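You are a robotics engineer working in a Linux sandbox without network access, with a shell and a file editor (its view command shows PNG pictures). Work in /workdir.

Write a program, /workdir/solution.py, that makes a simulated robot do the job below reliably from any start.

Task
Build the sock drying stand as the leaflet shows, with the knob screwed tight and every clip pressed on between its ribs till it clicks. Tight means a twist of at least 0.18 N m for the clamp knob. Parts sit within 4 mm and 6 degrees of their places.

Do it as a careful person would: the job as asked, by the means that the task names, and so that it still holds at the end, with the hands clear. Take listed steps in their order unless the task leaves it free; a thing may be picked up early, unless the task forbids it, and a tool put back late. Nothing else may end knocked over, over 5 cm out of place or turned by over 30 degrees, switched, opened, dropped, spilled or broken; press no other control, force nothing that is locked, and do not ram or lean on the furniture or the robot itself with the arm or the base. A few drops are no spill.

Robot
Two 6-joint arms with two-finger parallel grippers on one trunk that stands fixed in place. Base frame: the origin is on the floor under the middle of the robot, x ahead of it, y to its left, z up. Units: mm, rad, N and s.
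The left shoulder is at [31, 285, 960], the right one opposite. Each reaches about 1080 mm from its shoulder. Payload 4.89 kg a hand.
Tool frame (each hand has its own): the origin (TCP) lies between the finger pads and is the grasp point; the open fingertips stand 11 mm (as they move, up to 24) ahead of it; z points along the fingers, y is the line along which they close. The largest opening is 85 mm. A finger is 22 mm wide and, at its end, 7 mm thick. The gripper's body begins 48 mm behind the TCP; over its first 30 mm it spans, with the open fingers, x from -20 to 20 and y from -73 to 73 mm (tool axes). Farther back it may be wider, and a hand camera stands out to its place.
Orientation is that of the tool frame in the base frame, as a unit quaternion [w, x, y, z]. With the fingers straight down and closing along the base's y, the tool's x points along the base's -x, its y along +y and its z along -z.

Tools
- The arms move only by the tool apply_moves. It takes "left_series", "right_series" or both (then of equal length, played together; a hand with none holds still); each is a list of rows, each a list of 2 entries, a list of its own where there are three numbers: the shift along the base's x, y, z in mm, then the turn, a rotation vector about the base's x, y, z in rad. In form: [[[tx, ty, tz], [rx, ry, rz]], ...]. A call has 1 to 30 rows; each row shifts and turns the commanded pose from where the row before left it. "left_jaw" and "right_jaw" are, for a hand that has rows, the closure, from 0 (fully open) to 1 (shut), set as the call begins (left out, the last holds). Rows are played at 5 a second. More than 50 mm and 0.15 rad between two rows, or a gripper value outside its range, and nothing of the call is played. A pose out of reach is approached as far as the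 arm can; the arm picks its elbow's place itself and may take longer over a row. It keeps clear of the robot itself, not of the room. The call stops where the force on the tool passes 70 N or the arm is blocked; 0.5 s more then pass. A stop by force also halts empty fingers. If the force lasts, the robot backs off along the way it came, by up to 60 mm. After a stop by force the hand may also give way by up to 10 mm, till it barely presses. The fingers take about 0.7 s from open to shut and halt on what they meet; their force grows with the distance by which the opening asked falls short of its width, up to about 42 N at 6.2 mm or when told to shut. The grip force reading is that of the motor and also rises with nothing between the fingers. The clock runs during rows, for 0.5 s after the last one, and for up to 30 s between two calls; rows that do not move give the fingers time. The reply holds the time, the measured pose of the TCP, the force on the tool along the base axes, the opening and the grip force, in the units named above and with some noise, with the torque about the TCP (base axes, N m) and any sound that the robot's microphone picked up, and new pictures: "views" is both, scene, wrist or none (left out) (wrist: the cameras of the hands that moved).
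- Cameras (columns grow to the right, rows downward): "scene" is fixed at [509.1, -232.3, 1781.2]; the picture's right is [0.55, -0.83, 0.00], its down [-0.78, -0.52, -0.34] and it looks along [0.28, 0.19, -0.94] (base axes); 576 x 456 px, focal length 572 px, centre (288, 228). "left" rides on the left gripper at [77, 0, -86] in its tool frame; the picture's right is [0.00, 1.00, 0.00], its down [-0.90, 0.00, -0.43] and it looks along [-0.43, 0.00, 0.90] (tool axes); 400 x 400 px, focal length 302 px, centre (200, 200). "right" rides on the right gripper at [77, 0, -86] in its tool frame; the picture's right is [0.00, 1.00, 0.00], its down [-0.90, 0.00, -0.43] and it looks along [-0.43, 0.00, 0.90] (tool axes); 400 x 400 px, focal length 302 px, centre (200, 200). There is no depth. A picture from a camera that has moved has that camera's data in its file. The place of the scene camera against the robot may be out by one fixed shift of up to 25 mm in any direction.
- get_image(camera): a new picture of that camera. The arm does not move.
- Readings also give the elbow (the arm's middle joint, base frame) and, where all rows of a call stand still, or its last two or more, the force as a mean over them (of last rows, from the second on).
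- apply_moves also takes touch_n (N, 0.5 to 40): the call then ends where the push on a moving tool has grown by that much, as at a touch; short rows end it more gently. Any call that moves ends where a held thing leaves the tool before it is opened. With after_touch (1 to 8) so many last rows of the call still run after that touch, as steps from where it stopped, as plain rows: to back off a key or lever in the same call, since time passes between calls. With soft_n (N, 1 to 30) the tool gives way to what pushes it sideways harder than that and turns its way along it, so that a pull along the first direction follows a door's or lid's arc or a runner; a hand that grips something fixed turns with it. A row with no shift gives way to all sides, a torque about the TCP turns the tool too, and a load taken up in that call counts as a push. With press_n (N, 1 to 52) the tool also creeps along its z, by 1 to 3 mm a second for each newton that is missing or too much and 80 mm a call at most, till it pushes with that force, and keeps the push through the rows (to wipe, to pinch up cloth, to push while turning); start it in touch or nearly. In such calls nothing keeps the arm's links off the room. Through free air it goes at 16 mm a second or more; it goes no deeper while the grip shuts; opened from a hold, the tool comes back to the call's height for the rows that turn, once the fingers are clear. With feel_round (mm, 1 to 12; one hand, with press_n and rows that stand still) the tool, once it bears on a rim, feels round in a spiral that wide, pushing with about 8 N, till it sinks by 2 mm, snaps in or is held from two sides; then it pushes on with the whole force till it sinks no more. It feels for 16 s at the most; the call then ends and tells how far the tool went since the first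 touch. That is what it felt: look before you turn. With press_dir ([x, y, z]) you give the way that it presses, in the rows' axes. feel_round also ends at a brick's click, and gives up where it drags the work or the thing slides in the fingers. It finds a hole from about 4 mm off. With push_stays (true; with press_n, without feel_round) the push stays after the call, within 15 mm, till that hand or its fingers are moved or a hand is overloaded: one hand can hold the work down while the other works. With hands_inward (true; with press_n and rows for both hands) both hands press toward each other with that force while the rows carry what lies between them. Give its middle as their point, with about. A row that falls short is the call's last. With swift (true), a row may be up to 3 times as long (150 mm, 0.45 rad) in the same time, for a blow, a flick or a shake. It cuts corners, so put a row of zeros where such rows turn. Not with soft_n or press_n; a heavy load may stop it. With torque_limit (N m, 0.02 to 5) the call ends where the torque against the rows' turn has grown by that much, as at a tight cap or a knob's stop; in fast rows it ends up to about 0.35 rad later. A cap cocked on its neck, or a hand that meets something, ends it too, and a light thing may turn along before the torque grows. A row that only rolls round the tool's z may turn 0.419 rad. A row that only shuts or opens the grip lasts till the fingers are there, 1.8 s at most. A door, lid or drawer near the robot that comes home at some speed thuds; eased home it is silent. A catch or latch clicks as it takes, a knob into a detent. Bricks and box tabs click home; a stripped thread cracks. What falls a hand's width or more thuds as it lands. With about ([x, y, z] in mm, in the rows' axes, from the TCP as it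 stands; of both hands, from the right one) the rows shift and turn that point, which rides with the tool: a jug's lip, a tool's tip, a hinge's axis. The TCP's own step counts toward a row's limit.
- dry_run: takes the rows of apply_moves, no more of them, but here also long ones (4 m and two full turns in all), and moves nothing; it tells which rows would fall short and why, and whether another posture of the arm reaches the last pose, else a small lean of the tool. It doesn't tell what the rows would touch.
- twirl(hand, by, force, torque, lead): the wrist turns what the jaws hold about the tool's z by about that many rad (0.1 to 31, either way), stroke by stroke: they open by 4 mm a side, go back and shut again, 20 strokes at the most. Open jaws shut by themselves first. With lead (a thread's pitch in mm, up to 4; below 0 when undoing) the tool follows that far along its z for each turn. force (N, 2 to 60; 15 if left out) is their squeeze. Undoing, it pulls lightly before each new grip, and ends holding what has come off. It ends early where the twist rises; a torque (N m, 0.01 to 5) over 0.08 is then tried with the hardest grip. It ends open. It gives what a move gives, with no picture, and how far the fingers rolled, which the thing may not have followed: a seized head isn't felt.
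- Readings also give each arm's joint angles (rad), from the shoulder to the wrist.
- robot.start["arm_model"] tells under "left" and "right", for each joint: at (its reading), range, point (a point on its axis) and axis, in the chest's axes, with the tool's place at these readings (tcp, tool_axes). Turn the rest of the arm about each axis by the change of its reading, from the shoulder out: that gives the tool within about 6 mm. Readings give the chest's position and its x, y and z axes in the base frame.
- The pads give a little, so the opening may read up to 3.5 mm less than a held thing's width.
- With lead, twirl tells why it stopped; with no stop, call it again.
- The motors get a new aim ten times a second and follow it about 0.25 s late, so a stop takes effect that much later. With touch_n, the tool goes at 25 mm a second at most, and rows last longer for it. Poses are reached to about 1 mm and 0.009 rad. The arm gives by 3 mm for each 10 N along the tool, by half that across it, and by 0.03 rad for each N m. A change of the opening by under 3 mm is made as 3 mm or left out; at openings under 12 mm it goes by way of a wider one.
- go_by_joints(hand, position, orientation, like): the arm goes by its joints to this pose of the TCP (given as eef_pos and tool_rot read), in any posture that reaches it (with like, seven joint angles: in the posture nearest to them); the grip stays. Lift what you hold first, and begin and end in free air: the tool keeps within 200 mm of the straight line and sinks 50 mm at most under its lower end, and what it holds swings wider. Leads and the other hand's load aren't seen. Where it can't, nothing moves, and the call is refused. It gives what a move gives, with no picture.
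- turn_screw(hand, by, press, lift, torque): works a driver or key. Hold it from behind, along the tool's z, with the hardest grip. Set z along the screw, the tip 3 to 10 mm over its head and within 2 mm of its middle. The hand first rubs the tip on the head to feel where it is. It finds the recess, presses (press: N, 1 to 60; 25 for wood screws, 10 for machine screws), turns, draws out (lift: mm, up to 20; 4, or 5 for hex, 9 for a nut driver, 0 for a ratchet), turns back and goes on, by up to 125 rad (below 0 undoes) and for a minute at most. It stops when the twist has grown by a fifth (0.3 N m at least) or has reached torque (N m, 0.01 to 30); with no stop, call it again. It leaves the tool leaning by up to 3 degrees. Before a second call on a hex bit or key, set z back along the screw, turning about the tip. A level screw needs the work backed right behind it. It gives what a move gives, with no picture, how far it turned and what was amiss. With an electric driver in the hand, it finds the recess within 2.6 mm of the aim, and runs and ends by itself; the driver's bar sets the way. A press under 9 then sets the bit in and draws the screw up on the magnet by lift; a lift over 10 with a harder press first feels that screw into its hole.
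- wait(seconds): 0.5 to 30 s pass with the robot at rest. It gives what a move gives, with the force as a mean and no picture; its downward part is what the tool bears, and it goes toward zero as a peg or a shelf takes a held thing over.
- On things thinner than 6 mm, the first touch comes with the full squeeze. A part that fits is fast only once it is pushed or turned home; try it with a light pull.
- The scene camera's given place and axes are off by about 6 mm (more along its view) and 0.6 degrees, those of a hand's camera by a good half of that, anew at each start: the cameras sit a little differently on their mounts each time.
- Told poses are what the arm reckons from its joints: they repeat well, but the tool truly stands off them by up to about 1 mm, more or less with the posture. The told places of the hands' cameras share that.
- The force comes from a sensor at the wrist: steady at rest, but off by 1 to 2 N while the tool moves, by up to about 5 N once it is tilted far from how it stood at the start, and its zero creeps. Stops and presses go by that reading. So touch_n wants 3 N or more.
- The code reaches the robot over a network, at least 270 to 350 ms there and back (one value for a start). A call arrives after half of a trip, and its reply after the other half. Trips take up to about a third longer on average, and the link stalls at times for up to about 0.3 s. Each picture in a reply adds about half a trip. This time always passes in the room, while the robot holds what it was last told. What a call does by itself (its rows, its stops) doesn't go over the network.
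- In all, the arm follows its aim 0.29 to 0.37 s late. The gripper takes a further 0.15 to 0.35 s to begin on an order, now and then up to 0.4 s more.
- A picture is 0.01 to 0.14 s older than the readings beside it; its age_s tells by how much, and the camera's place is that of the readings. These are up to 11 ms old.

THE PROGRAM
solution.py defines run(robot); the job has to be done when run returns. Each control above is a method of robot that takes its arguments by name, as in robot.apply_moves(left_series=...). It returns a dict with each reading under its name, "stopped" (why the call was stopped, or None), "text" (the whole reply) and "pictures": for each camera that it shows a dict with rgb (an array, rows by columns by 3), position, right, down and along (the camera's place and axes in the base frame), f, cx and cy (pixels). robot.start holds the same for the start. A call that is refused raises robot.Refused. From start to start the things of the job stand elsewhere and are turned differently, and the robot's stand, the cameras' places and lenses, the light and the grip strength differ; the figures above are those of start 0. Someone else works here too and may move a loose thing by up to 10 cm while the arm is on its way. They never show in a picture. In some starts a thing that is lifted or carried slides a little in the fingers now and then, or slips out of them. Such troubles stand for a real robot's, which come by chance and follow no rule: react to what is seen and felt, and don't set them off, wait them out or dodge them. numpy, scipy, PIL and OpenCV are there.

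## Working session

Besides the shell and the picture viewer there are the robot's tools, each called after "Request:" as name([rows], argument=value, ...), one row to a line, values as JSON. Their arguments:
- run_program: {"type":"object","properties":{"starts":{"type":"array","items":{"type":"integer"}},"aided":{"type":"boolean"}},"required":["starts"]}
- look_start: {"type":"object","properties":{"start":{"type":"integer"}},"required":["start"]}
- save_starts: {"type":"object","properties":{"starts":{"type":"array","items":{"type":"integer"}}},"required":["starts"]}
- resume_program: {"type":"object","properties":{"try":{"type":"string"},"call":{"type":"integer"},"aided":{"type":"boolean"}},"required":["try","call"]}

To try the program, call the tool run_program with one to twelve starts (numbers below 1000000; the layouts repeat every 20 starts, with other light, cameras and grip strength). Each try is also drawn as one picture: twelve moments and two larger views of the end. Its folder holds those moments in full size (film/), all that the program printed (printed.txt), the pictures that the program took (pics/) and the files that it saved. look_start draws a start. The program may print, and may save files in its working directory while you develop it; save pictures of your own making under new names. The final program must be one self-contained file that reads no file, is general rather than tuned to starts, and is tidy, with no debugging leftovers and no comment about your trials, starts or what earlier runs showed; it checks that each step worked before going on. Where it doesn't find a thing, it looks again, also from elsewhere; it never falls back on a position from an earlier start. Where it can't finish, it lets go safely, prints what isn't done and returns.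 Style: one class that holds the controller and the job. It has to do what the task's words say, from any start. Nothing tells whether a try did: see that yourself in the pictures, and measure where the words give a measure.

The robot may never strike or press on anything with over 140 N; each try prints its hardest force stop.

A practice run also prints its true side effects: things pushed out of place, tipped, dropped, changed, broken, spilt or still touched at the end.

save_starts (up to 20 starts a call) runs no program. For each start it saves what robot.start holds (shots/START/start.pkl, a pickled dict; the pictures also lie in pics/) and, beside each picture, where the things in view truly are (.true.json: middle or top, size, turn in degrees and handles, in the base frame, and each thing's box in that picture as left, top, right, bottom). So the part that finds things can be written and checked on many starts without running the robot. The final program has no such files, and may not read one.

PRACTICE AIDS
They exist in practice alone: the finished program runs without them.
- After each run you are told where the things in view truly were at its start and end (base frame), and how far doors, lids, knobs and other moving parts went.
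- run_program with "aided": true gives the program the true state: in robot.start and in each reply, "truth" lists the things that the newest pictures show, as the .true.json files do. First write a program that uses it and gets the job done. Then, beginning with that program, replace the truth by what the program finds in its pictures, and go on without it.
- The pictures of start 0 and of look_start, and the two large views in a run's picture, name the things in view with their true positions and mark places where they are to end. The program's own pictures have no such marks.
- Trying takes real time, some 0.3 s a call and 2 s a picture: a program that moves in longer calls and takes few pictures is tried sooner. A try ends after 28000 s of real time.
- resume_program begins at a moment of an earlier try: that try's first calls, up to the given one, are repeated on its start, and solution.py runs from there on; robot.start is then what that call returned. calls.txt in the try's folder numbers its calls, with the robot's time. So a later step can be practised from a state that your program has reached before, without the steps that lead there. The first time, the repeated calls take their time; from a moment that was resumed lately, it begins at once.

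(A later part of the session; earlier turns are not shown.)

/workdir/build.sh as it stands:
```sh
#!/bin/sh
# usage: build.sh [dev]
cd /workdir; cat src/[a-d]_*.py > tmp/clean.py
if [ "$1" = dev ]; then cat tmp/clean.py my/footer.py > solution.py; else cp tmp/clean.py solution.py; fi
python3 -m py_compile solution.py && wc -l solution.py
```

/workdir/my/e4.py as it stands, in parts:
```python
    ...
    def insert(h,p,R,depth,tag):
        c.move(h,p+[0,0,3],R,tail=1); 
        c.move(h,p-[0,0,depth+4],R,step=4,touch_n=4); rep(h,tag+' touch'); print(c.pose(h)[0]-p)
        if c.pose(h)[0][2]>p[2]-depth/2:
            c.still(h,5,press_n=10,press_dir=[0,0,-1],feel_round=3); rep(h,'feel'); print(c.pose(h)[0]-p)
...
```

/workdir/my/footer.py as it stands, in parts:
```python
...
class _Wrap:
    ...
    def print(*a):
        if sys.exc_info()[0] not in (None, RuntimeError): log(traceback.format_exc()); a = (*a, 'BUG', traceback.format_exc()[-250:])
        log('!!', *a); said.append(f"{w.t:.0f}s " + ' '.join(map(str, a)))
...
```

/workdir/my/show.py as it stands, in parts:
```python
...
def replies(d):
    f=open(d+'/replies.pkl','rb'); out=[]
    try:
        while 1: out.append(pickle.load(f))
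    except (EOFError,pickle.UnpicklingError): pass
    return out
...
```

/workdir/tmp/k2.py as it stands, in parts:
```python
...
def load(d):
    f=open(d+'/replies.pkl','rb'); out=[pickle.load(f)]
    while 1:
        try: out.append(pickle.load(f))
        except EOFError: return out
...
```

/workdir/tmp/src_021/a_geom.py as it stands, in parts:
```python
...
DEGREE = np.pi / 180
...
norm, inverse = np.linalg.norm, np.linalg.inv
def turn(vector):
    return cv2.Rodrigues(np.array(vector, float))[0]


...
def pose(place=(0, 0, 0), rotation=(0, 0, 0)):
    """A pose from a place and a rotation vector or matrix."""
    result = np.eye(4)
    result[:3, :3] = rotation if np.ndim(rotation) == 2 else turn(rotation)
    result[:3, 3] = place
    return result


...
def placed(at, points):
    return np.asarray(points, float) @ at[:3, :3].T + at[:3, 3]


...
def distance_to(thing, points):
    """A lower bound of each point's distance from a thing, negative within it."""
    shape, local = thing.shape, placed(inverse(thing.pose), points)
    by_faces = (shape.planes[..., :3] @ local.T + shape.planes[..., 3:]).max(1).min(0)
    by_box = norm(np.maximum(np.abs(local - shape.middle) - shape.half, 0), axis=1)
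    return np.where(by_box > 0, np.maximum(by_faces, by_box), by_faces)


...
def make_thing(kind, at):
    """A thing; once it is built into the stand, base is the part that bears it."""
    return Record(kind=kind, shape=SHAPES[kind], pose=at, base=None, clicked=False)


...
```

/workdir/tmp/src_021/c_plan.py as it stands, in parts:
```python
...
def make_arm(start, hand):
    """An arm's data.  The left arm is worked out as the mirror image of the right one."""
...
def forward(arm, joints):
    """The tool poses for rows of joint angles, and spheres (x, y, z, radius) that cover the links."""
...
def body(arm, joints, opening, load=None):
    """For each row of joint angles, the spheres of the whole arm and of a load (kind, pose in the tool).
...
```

```bash
cd /workdir && cat src/a_geom.py; sed -n 120,362p src/c_plan.py
```

```text
"""Builds the sock drying stand of the leaflet.

Foot, pole, hub, four arms, knob, blue clips on the inner slots, yellow clips on the outer ones.
Every thing is a model of convex solids that is fitted to the hand cameras' pictures.  A planner
chooses hands and grasps, with a set-down or a handover where one grasp will not do.
Lengths are in mm, angles in rad, and poses are 4 x 4 matrices in the base frame.
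"""
import functools
import itertools
from types import SimpleNamespace as Record

import cv2
import numpy as np
from scipy.sparse.csgraph import dijkstra
from scipy.spatial import ConvexHull
from scipy.spatial.distance import cdist
from scipy.spatial.transform import Rotation

cv2.setNumThreads(1)

# ---------------------------------------------------------------------------- geometry

X, Y, Z = np.eye(3)
QUARTER = np.pi / 2
DEGREE = np.pi / 180
TABLE = 740.0
HANDS = ("left", "right")
norm, inverse = np.linalg.norm, np.linalg.inv


def turn(vector):
    return cv2.Rodrigues(np.array(vector, float))[0]


def turn_between(start, end):
    """The rotation vector, in base axes, that turns one pose into another."""
    return Rotation.from_matrix(end[:3, :3] @ start[:3, :3].T).as_rotvec()


def pose(place=(0, 0, 0), rotation=(0, 0, 0)):
    """A pose from a place and a rotation vector or matrix."""
    result = np.eye(4)
    result[:3, :3] = rotation if np.ndim(rotation) == 2 else turn(rotation)
    result[:3, 3] = place
    return result


def shifted(start, shift):
    return pose(start[:3, 3] + shift, start[:3, :3])


def placed(at, points):
    return np.asarray(points, float) @ at[:3, :3].T + at[:3, 3]


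def unit(vector):
    return vector / norm(vector, axis=-1, keepdims=True)


def heading_of(at):
    return np.arctan2(at[1, 0] - at[0, 1], at[0, 0] + at[1, 1])


def apart(a, b):
    """The level distance between points."""
    return norm((np.asarray(a) - b)[..., :2], axis=-1)


def repeats(at, poses):
    """How many of these poses are much the same as this one."""
    return sum(norm((at - other)[:3, 3]) < 15 and norm(turn_between(at, other)) < 0.2 for other in poses)


def tool_axes(pointing, closing):
    return np.column_stack([np.cross(closing, pointing), closing, pointing])


def box(xs, ys, zs):
    return np.array(list(itertools.product(xs, ys, zs)), float)


def square(half, zs):
    return box((-half, half), (-half, half), zs)


def drum(radius, zs, sides):
    angles = np.arange(sides) * 2 * np.pi / sides
    return np.array([(radius * np.cos(a), radius * np.sin(a), z) for z in zs for a in angles])


def slab(half, outline):
    """A solid of an outline in (y, z) that reaches equally far to both sides along x."""
    return np.array([(x, y, z) for x in (-half, half) for y, z in outline], float)


def rectangle(x, y, half_x, half_y, z):
    return np.array([(x + a * half_x, y + b * half_y, z)
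                     for a, b in ((1, 1), (-1, 1), (-1, -1), (1, -1))], float)


def make_shape(solids, rims=()):
    """A union of convex solids (colour, corners), with the rims (colour, loop, facing) of holes.

    Each edge keeps the two planes that meet in it and a point on its near side.  A rim's
    second plane faces no camera, so that it counts as an outline whenever its face is seen.
    """
    planes, edges = [], []
    for colour, corners in solids:
        faces = ConvexHull(corners).equations
        faces = faces[np.unique(faces.round(3) + 0.0, axis=0, return_index=True)[1]]
        planes.append(faces)
        touches = np.abs(corners @ faces[:, :3].T + faces[:, 3]) < 1e-2
        for i, j in zip(*np.nonzero(np.triu(touches.astype(int) @ touches.T > 1, 1))):
            first, second = faces[touches[i] & touches[j]][:2]
            edges.append((corners[i], corners[j], first, second, corners.mean(0), colour, False))
    for colour, loop, facing in rims:
        for a, b in zip(loop, np.roll(loop, -1, 0)):
            edges.append((a, b, np.append(facing, -facing @ a), (0, 0, 0, -1),
                          a + b - loop.mean(0), colour, True))
    most = max(map(len, planes))
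    corners = np.vstack([points for _, points in solids])
    middle = (corners.min(0) + corners.max(0)) / 2
    names = ("a", "b", "first", "second", "near", "colour", "rim")
    return Record(
        colours=np.array([colour for colour, _ in solids]), corners=corners,
        splits=np.cumsum([len(points) for _, points in solids])[:-1],
        planes=np.array([np.pad(faces, ((0, most - len(faces)), (0, 0)), "edge") for faces in planes]),
        edges=Record(**dict(zip(names, map(np.array, zip(*edges))))),
        middle=middle, half=corners.max(0) - middle, radius=norm(corners - middle, axis=1).max())


def distance_to(thing, points):
    """A lower bound of each point's distance from a thing, negative within it."""
    shape, local = thing.shape, placed(inverse(thing.pose), points)
    by_faces = (shape.planes[..., :3] @ local.T + shape.planes[..., 3:]).max(1).min(0)
    by_box = norm(np.maximum(np.abs(local - shape.middle) - shape.half, 0), axis=1)
    return np.where(by_box > 0, np.maximum(by_faces, by_box), by_faces)


def middle_of(thing):
    return placed(thing.pose, thing.shape.middle)


# ---------------------------------------------------------------------------- the things

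BATTEN_TOP = 24.0
DISC_TOP = 12.0


def clip_shape(colour):
    leg = ([(6.5, 34), (10.5, 34), (10.5, 48), (6.5, 48)],
           [(8.5, 0), (13.4, 0), (15.8, 23), (15.8, 29.76), (10.5, 34), (6.5, 34), (6.5, 30)],
           [(18.3, 0), (23, 0), (23, 24), (15.8, 29.76), (15.8, 23)])
    return make_shape([(colour, box((-8, 8), (-10.5, 10.5), (48, 53)))]
                      + [(colour, slab(8, [(side * y, z) for y, z in outline]))
                         for outline in leg for side in (1, -1)])


SHAPES = dict(
    foot=make_shape([("grey", np.vstack([drum(85, (0, 8.6), 64), drum(81, (DISC_TOP,), 64)])),
                     ("grey", square(16, (DISC_TOP, 44)))],
                    [("grey", rectangle(0, 0, 8.5, 8.5, 44), Z)]),
    pole=make_shape([("mirror", square(8, (0, 201))), ("steel", drum(4, (201, 231), 8)),
                     ("white", box((-8.1, -7.9), (-8, 8), (0, 201))),
                     ("teal", square(13, (32, 38))), ("teal", square(13, (172, 178)))]),
    hub=make_shape([("teal", square(29, (0, 24)))],
                   [("teal", rectangle(*hole, z), facing) for z, facing in ((24, Z), (0, -Z))
                    for hole in ((0, 0, 8.5, 8.5), (20, 0, 4.5, 5.5), (-20, 0, 4.5, 5.5),
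                                 (0, 20, 5.5, 4.5), (0, -20, 5.5, 4.5))]),
    arm=make_shape([("white", box((-6, 130), (-6, 6), (0, 14))),
                    ("white", np.vstack([box((-4, 4), (-5, 5), (0, -16)), box((-2.5, 2.5), (-3.5, 3.5), (-20,))]))]
                   + [("white", box((x - 1, x + 1), (-6, 6), (14, 17))) for x in (41.7, 62.2, 98, 118.3)]),
    knob=make_shape([("teal", drum(24.2, (0, 4), 24)), ("teal", drum(16.3, (4, 22), 24))]
                    + [("teal", box((-18, 18), (-1.8, 1.8), (4, 22)) @ turn(k * QUARTER / 2 * Z)) for k in range(4)],
                    [("teal", drum(4.25, (z,), 8), facing) for z, facing in ((22, Z), (0, -Z))]),
    blue=clip_shape("blue"),
    yellow=clip_shape("yellow"),
    batten=make_shape([("tan", box((-35, 35), (-90, 90), (0, BATTEN_TOP)))]),
    leaflet=make_shape([("white", np.vstack([box((0, 200), (-210, 210), (0,)), box((100,), (-210, 210), (266,))]))]),
    wall=make_shape([("white", box((-300, 1500), (0, 200), (TABLE, 1800)))]))


def make_thing(kind, at):
    """A thing; once it is built into the stand, base is the part that bears it."""
    return Record(kind=kind, shape=SHAPES[kind], pose=at, base=None, clicked=False)


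def without(things, *unwanted):
    return [thing for thing in things if not any(thing is other for other in unwanted)]


def lying(kind, rotation):
    """The pose of a part that is so turned and lies on the table, its middle over the origin."""
    shape, at = SHAPES[kind], pose(rotation=rotation)
    x, y, _ = placed(at, shape.middle)
    return shifted(at, (-x, -y, TABLE - placed(at, shape.corners)[:, 2].min()))


def fingertip(opening):
    """How far the fingertips stand ahead of the TCP."""
    return np.sqrt(57.1 ** 2 - (opening / 2 - 4.9) ** 2) - 32.5


@functools.lru_cache(maxsize=None)
def gripper_shape(opening):
    """The fingers as they hide things from the hand's own camera."""
    inner, tip = opening / 2, fingertip(opening)
    outlines = ((11, [(inner, tip), (inner + 7.5, tip), (inner + 7.5, tip - 37.5), (inner, tip - 37.5)]),
                (9, [(inner + 7, tip - 2), (inner + 16, tip - 12), (inner + 18, tip - 37), (inner + 7, tip - 37)]),
                (15, [(inner + 1, tip - 36), (inner + 18, tip - 28), (inner + 33, tip - 50), (inner + 1, tip - 52)]),
                (21, [(inner + 1, tip - 42), (inner + 33, tip - 46), (74, -78), (60, -100), (5, -100), (5, -85)]))
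    return make_shape([("dark", slab(half, [(side * y, z) for y, z in outline]))
                       for half, outline in outlines for side in (1, -1)])
def rows_needed(tools):
    """For each step between these poses, the share of a row that it takes."""
    tools = np.asarray(tools)
    cosines = ((tools[1:, :3, :3] * tools[:-1, :3, :3]).sum((1, 2)) - 1) / 2
    return np.maximum(norm(np.diff(tools[:, :3, 3], axis=0), axis=1) / ROW_SHIFT,
                      np.arccos(np.clip(cosines, -1, 1)) / ROW_TURN)


def straight(start, end, step=ROW_SHIFT):
    """The poses, one a row, along a straight way."""
    shift, rotation = end[:3, 3] - start[:3, 3], turn_between(start, end)
    count = int(max(norm(shift) / step, norm(rotation) / ROW_TURN)) + 1
    return [pose(start[:3, 3] + k / count * shift, turn(k / count * rotation) @ start[:3, :3])
            for k in range(1, count + 1)]


def joint_way(arm, start, end, per_row=1):
    """The joint angles, so many a row, of an even move of all joints."""
    rows = int(10 * rows_needed(forward(arm, np.linspace(start, end, 11))[0]).max()) + 1
    return np.linspace(start, end, per_row * rows + 1)[1:]


def vias(arm, joints, laden):
    """Postures near this one that a way may lead through, and what each costs in mm of the way."""
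    tool = forward(arm, joints)[0][0]
    inward, across = unit((arm.base - tool[:3, 3]) * (1, 1, 0)), -arm.mirror[1] * Y
    shifts = [0 * X, 50 * inward, 130 * inward, 150 * across, 300 * across] + [70 * X, 140 * X] * laden
    plain = solve(arm, [shifted(tool, up * Z + shift) for up in (25, 70, 130, 200, 280) for shift in shifts]
                  + [shifted(tool, -back * tool[:3, 2]) for back in (40, 90)])
    postures = np.vstack([plain, joints + STRAYS])
    within = ((postures > arm.limits[:, 0] + STRETCHED) & (postures < arm.limits[:, 1] - STRETCHED)).all(1)
    return postures[within], np.repeat((10, 400), (len(plain), len(STRAYS)))[within]


def route(arm, start, end, things, other, opening, load, front, margin):
    """The tool poses, one a row, of the shortest free way between two postures, or None.

    A load is carried well in from the front, so that it is over the table if it falls.
    """
    def gaps(joints):
        spheres = body(arm, joints, opening, load)
        return np.column_stack([clearance(spheres, [], None, CRUISE), clearance(spheres, things, other)])

    @functools.lru_cache(maxsize=None)
    def free(a, b):
        return (gaps(joint_way(arm, postures[a], postures[b], 3)) > np.minimum(needed[a], needed[b])).all()

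    (first, first_costs), (last, last_costs) = (vias(arm, joints, bool(load)) for joints in (start, end))
    postures = np.vstack([start, end, first, last])
    places, room = forward(arm, postures)[0][:, :3, 3], gaps(postures)
    needed = np.vstack([np.minimum(margin, room[:2]) - 2, np.full_like(room[2:], margin)])
    lengths = np.hypot(cdist(places, places), 200 * cdist(postures, postures, "chebyshev"))
    for share in (0.15, 0.5, 0.85) if load else ():
        lengths *= 1 + ramp(np.add.outer(share * places[:, 0], (1 - share) * places[:, 0]) - front, 120, 10)
    lengths += np.where((room > needed).all(1), np.concatenate([(1, 1), first_costs, last_costs]), np.inf)
    for _ in range(500):
        previous, way = dijkstra(lengths, indices=0, return_predecessors=True)[1], [1]
        while way[0] > 0:
            way.insert(0, previous[way[0]])
        if way[0] < 0:
            break
        legs = list(zip(way, way[1:]))
        barred = next((leg for leg in sorted(legs, key=min) if not free(*leg)), None)
        if not barred:
            return list(forward(arm, np.vstack([joint_way(arm, postures[a], postures[b]) for a, b in legs]))[0])
        lengths[barred] = np.inf
    return None


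def way_out(arm, tool, direction, least, things, opening, load=None, other=None, spare=STRETCHED):
    """The nearest pose in free air, least or more along a straight line that the hand can follow."""
    other = arm.neighbour if other is None else other
    for lengths in np.arange(0, 324, 12).reshape(3, -1):
        tools = np.array([shifted(tool, length * direction) for length in lengths])
        joints = solve(arm, tools, spare)
        reached = np.isnan(joints[:, 0]).cumsum() == 0
        if not reached[0]:
            return None
        spheres = body(arm, joints[reached], opening, load)
        gaps = clearance(spheres, things, other)
        if lengths[0] == 0:
            needed = min(1, gaps[0] - 1) if load else 1    # a load starts out in touch with what bears it
        for at, length, gap, low in zip(tools, lengths, gaps, clearance(spheres, [], None, CRUISE)):
            if gap < needed:
                return None
            if length >= least and min(gap, low) > FREE and (
                    load or clearance(body(arm, solve(arm, at), ANY_OPENING), things)[0] > FREE / 2):
                return at
        if not reached[-1]:
            return None
    return None


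# ---------------------------------------------------------------------------- grasps and seats

TILTS = np.array([0, 15, -15, 30, -30, 45, -45, 60, -60]) * DEGREE
SWEEPS = [(0, 0, True), (0, 0, False), (0.5, 0, False)] + [    # tilt, its heading from the pull, and if flat side on
    (tilt, k * QUARTER, False) for tilt in (0.78, 1.05) for k in (0, 1, -1, 2)]
SLACK = 18.0               # how much wider than a part the fingers open


def hold(closing, width, bite, beyond, toward=-Z, angles=(0, 180), final=(-1, -1), camera=0 * X,
         limit=np.inf, cost=0.0):
    """One way to hold a part, in its own axes.

    The fingers close on that width with their tips so far beyond the bite point.  They point at
    one of the angles (degrees) from toward, and reach no farther that way than limit.  At the
    final angles, with the camera on that side, the hand can put the part into its seat.
    """
    return Record(**locals())


CLIP_HOLDS = [hold(Y, 21, (0, 0, 46), 9, angles=(0, 95), final=(0, 31), limit=-36),
              hold(X, 16, (0, 0, 40), 8, cost=1), hold(X, 16, (0, 0, 16), 8, cost=2), hold(Z, 53, (0, 0, 26.5), 4, cost=3)]
HOLDS = dict(
    foot=[hold(axis, 32, (0, 0, 31), 10, limit=-15) for axis in (X, Y)],
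    pole=[hold(axis, 16, (0, 0, z), 5, angles=angles, final=(40, 61), camera=-Z, cost=(z - 75) / 50 + more)
          for axis in (X, Y) for z in (75, 105, 135) for angles, more in (((0, 52), 0), ((52, 180), 0.6))],
    hub=[hold(axis, 58, (0, 0, 12), 5, final=(0, 31)) for axis in (X, Y)],
    arm=[hold(Y, 12, (28, 0, 7), 4.5, final=(0, 31), camera=-X, limit=-1.5, angles=(0, 70)),
         hold(Y, 12, (80, 0, 7), 4.5, cost=1), hold(Z, 14, (80, 0, 7), 5), hold(Z, 14, (22, 0, 7), 5, cost=1),
         hold(Y, 12, (120, 0, 7), 4.5, cost=3), hold(Z, 14, (131, 0, 7), 5, cost=4),
         hold(X, 8, (0, 0, -8), 4, toward=Z, angles=(40, 50), cost=3)],
    knob=[way for axis in drum(1, (0,), 16)[1:8:2] for way in (
        hold(axis, 34.5, (0, 0, 15), 8, angles=(0, 95), final=(0, 16), limit=-6.5),
        hold(axis, 46.5, (0, 0, 2), 6, toward=Z, angles=(0, 95), cost=2))],
    blue=CLIP_HOLDS, yellow=CLIP_HOLDS)


def grasps(kind, at, floor):
    """The grasps of a part in a pose that keep the fingers above a floor; their poses are in its axes."""
    up = at[2, :3]
    for way in HOLDS[kind]:
        if abs(way.closing @ up) > 0.3:
            continue
        down = unit((way.closing @ up) * way.closing - up)
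        ground = floor if placed(at, way.bite)[2] > floor else TABLE    # an end may hang down beside a support
        for tilt in TILTS:
            pointing = turn(tilt * way.closing) @ down
            angle = np.arccos(np.clip(pointing @ way.toward, -1, 1)) / DEGREE
            if not way.angles[0] <= angle <= way.angles[1]:
                continue
            corners = way.bite + way.beyond * pointing + np.outer((11, -11), np.cross(way.closing, pointing))
            corners -= way.toward * max(0, (corners @ way.toward).max() - way.limit)
            corners -= down * max(0, ground + 2.5 - placed(at, corners)[:, 2].min())
            for side in (1, -1):
                axes = tool_axes(pointing, side * way.closing)
                yield Record(pose=pose(corners.mean(0) - fingertip(way.width) * pointing, axes), width=way.width,
                             final=way.final[0] <= angle <= way.final[1] and axes[:, 0] @ way.camera >= 0,
                             cost=way.cost + 2 * tilt ** 2)


def hooks(part, base):
    """Ways to set the shut fingers behind a part and sweep it along, best towards an arm's base.

    Each has the points of the part that will go with the fingers, and tells if those are all.
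    """
    points, home = placed(part.pose, part_points(part.kind)), unit((base - middle_of(part)) * (1, 1, 0))
    low, lengthwise = points[:, 2].min() + 6.5, part.pose[:3, part.shape.half.argmax()] * (1, 1, 0)
    pulls = [turn(swing * Z) @ home for swing in (0, 0.5, -0.5, 1, -1, 1.6, -1.6, 2.5, -2.5)]
    pulls += [unit(lengthwise), -unit(lengthwise)] if norm(lengthwise) > 0.5 else []
    fingers = hand_spheres(0)[hand_spheres(0)[:, 3] < 10]
    for pull, (tilt, lean, flat), share in itertools.product(pulls, SWEEPS, (0.5, 0.13, 0.87)):
        side, toward = np.cross(pull, Z), turn(lean * Z) @ pull
        axes = tool_axes(-np.cos(tilt) * Z - np.sin(tilt) * toward, toward if flat else np.cross(toward, Z))
        across = points @ side - np.interp(share, (0, 1), ((points @ side).min(), (points @ side).max()))
        across -= flat * 16 * (share - 0.5)    # the flat of a finger also draws what it only half covers
        near, centres = np.abs(across) < 16, fingers[:, :3] @ axes.T
        place = ((points[0] - fingertip(0) * axes[:, 2]) @ side - across[0]) * side
        place += (low - (centres[:, 2] - fingers[:, 3]).min()) * Z
        ways = points[:, None] - centres - place
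        meets = np.hypot(ways @ side, ways @ Z) < fingers[:, 3] + 9
        place += ((ways @ pull - fingers[:, 3])[meets].min(initial=1e4) - 3.5) * pull
        whole = share == 0.5 or near.mean() > 0.6
        for roll in (0, np.pi):
            yield Record(pose=inverse(part.pose) @ pose(place, axes @ turn(roll * Z)), pull=pull, whole=whole,
                         points=points if whole else points[near],
                         cost=2 * norm(pull - home) + tilt + abs(lean) + flat + 2 * abs(share - 0.5))


def hands_fit(first, second):
    """Whether two hands, open or shut, can be at these grasps of one part at the same time."""
    def gap(slack):
        a, b = (hand_spheres(round(grasp.width + slack)) for grasp in (first, second))
        return (cdist(placed(first.pose, a[:, :3]), placed(second.pose, b[:, :3])) - a[:, 3:] - b[:, 3]).min()

    return gap(SLACK) > 2 and gap(0) > 6


def seat(base, places, turns, rise, entry, rim, window, aside=0.0):
    """Where a kind goes on the part that bears it, and in how many turns about its own z.

    The hand stops to look at rise above the seat, and so far aside that the held part does not
    hide the other.  The part may first touch at entry.  At rim it passes only if it is within
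    about window of the middle.
    """
    return Record(base=base, rise=rise, entry=entry, rim=rim, window=window, aside=aside,
                  poses=[place @ pose(rotation=2 * np.pi * k / turns * Z) for place in places for k in range(turns)])


THREAD, PITCH = 7.5, 1.25      # how far the knob goes down the stud once the threads meet, and how far a turn
SEATS = dict(
    pole=seat("foot", [pose((0, 0, 12))], 4, 52, 32, 32, 0.7),
    hub=seat("pole", [pose((0, 0, 178))], 4, 71, 53, 23, 0.7, 28),
    arm=seat("hub", [pose(rotation=k * QUARTER * Z) @ pose((20, 0, 24)) for k in range(4)], 1, 50, 20, 20, 1.7, 8),
    knob=seat("pole", [pose((0, 0, 216 + THREAD))], 4, 27, 7.5, 7.5, 0.7, 15),
    blue=seat("arm", [pose((52.4, 0, -34))], 2, 69, 51, 44, 2),
    yellow=seat("arm", [pose((108.4, 0, -34))], 2, 69, 51, 44, 2))
CLIPS = ("blue", "yellow")
COUNTS = dict(foot=1, batten=1, hub=1, pole=1, knob=1, arm=4, blue=4, yellow=4)

# The rests in which a part may be set down, each with the number of regrasps that it then still needs.
SET_DOWN = {kind: list(zip(ranks, RESTS[kind])) for kind, ranks in dict(
    pole=(0,), hub=(0, 1), knob=(0, 2, 1), arm=(1, 1, 0), blue=(0, 1), yellow=(0, 1)).items()}
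SITE_HEADING = -13 * DEGREE    # the stand's arms then lie aslant to the reach of both hands

# The height at which a part pivots in its seat, and the play that it has there.
PLAY = dict(pole=(16, (0.7, 0.7, 1e-3, 0.02, 0.02, 0.03)), hub=(12, (0.3, 0.3, 1e-3, 0.03, 0.03, 0.02)),
            arm=(0, (0.2, 0.2, 1e-3, 1e-3, 0.04, 0.03)))


def seat_pose(kind, base, place):
    """The upright pose over which a part goes down into a seat of a base that may lean."""
    at, entry = base.pose @ place, SEATS[kind].entry
    return pose(placed(at, entry * Z) - entry * Z, heading_of(at) * Z)


def search_odds(tool, spread):
    """A grid of level offsets, and how likely a seat lies at each, for these spreads along a tool's x and y."""
    steps = np.arange(-6, 6.1, 0.25)
    offsets = box(steps, steps, (0,)).reshape(len(steps), -1, 3)
    across = unit(tool[:3, 1] * (1, 1, 0))
    distances = norm(offsets @ np.array([np.cross(across, Z), across]).T / spread, axis=-1)
    return offsets, (1 + distances ** 2 / 4) ** -3


def finished_stand(at):
    """The parts of the whole stand, with its foot in this pose."""
    things = [make_thing("foot", at)]
    for kind, where in SEATS.items():
        places = {tuple(place[:3, 3].round()): place for place in where.poses}.values()
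        things += [make_thing(kind, base.pose @ place) for base in things if base.kind == where.base for place in places]
    return things
```

```bash
cd /workdir && export OPENBLAS_NUM_THREADS=1 && ./build.sh dev && cat > tmp/t363.py <<'E'
import sys,pickle,glob,numpy as np
sys.path.insert(0,'tmp'); from clean import *
d='runs/021_start363'
f=open(d+'/replies.pkl','rb'); st=pickle.load(f); rs={}
while True:
    try: r=pickle.load(f)
    except EOFError: break
    rs[r['n']]=r
    if r['n']>100: break
arm=make_arm(st,'right')
for n in (93,94,98,99):
    r=rs[n]; j=np.delete(r['right_joint angles'],2)
    T=r['truth']; T=T['things'] if isinstance(T,dict) else T
    tool=forward(arm,j)[0][0]
    print(n, tool[:3,3].round(1), tool[:3,0].round(2), r['right_wrist_torque'], r['right_contact_force'])
    sp=body(arm,j,53)[0]
    for hd,tilt,o in ((-102,4,(759,-23,954)),(-103,3,(758,-22.5,954))):
        th=make_thing('arm',pose(o,turn(hd*DEGREE*Z)@turn(tilt*DEGREE*Y)))
        g=distance_to(th,sp[:,:3])-sp[:,3]; k=g.argmin()
        print('   gap',g[k].round(1),'sphere',placed(inverse(tool),sp[k,:3]).round(0),sp[k,3],'tip in tool',placed(inverse(tool),placed(th.pose,(130,0,14))).round(0))
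    for t in T:
        if t['name']=='stand arm' and t['centre'][1]<-60: print('   ',t)
E
python tmp/t363.py 2>&1 | cut -c1-330
```

```text
2115 solution.py
93 [ 720.3 -202.7  902.1] [-0.38 -0.92 -0.  ] [0.04, 0.02, 0.01] [0.4, -0.1, 0.2]
   gap 19.4 sphere [-38.   0. -89.] 14.0 tip in tool [-53.   9. -57.]
   gap 17.8 sphere [-38.   0. -89.] 14.0 tip in tool [-52.  13. -59.]
    {'name': 'stand arm', 'centre': [743.0, -83.0, 950.0], 'size': [136.0, 12.0, 37.0], 'yaw': -103.0, 'tilt': 3, 'foot_top_z': [927.0, 972.0]}
94 [ 718.6 -202.9  873.9] [-0.34 -0.94 -0.  ] [0.16, -0.06, -0.01] [-0.5, -0.8, 0.6]
   gap 2.3 sphere [-38.   0. -89.] 14.0 tip in tool [-54.   5. -85.]
   gap 2.6 sphere [-38.   0. -89.] 14.0 tip in tool [-54.   9. -87.]
    {'name': 'stand arm', 'centre': [743.0, -84.0, 947.0], 'size': [136.0, 12.0, 37.0], 'yaw': -103.0, 'tilt': 5, 'foot_top_z': [923.0, 972.0]}
98 [ 721.4 -204.2  901.2] [-0.81 -0.58  0.  ] [0.1, 0.02, 0.0] [0.2, -0.5, -0.1]
   gap 13.8 sphere [  0.  53. -68.] 24.0 tip in tool [-39.  37. -58.]
   gap 10.8 sphere [  0.  53. -68.] 24.0 tip in tool [-38.  40. -60.]
    {'name': 'stand arm', 'centre': [744.0, -82.0, 950.0], 'size': [136.0, 12.0, 37.0], 'yaw': -103.0, 'tilt': 3, 'foot_top_z': [928.0, 972.0]}
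99 [ 720.1 -203.   769.5] [-0.83 -0.56  0.  ] [-0.02, 0.02, 0.01] [0.3, 0.4, 0.0]
   gap 5.0 sphere [   0.   -0. -175.] 49.0 tip in tool [ -39.   36. -189.]
   gap 5.3 sphere [   0.   -0. -175.] 49.0 tip in tool [ -37.   39. -192.]
    {'name': 'stand arm', 'centre': [744.0, -82.0, 950.0], 'size': [136.0, 12.0, 37.0], 'yaw': -103.0, 'tilt': 3, 'foot_top_z': [928.0, 972.0]}
```

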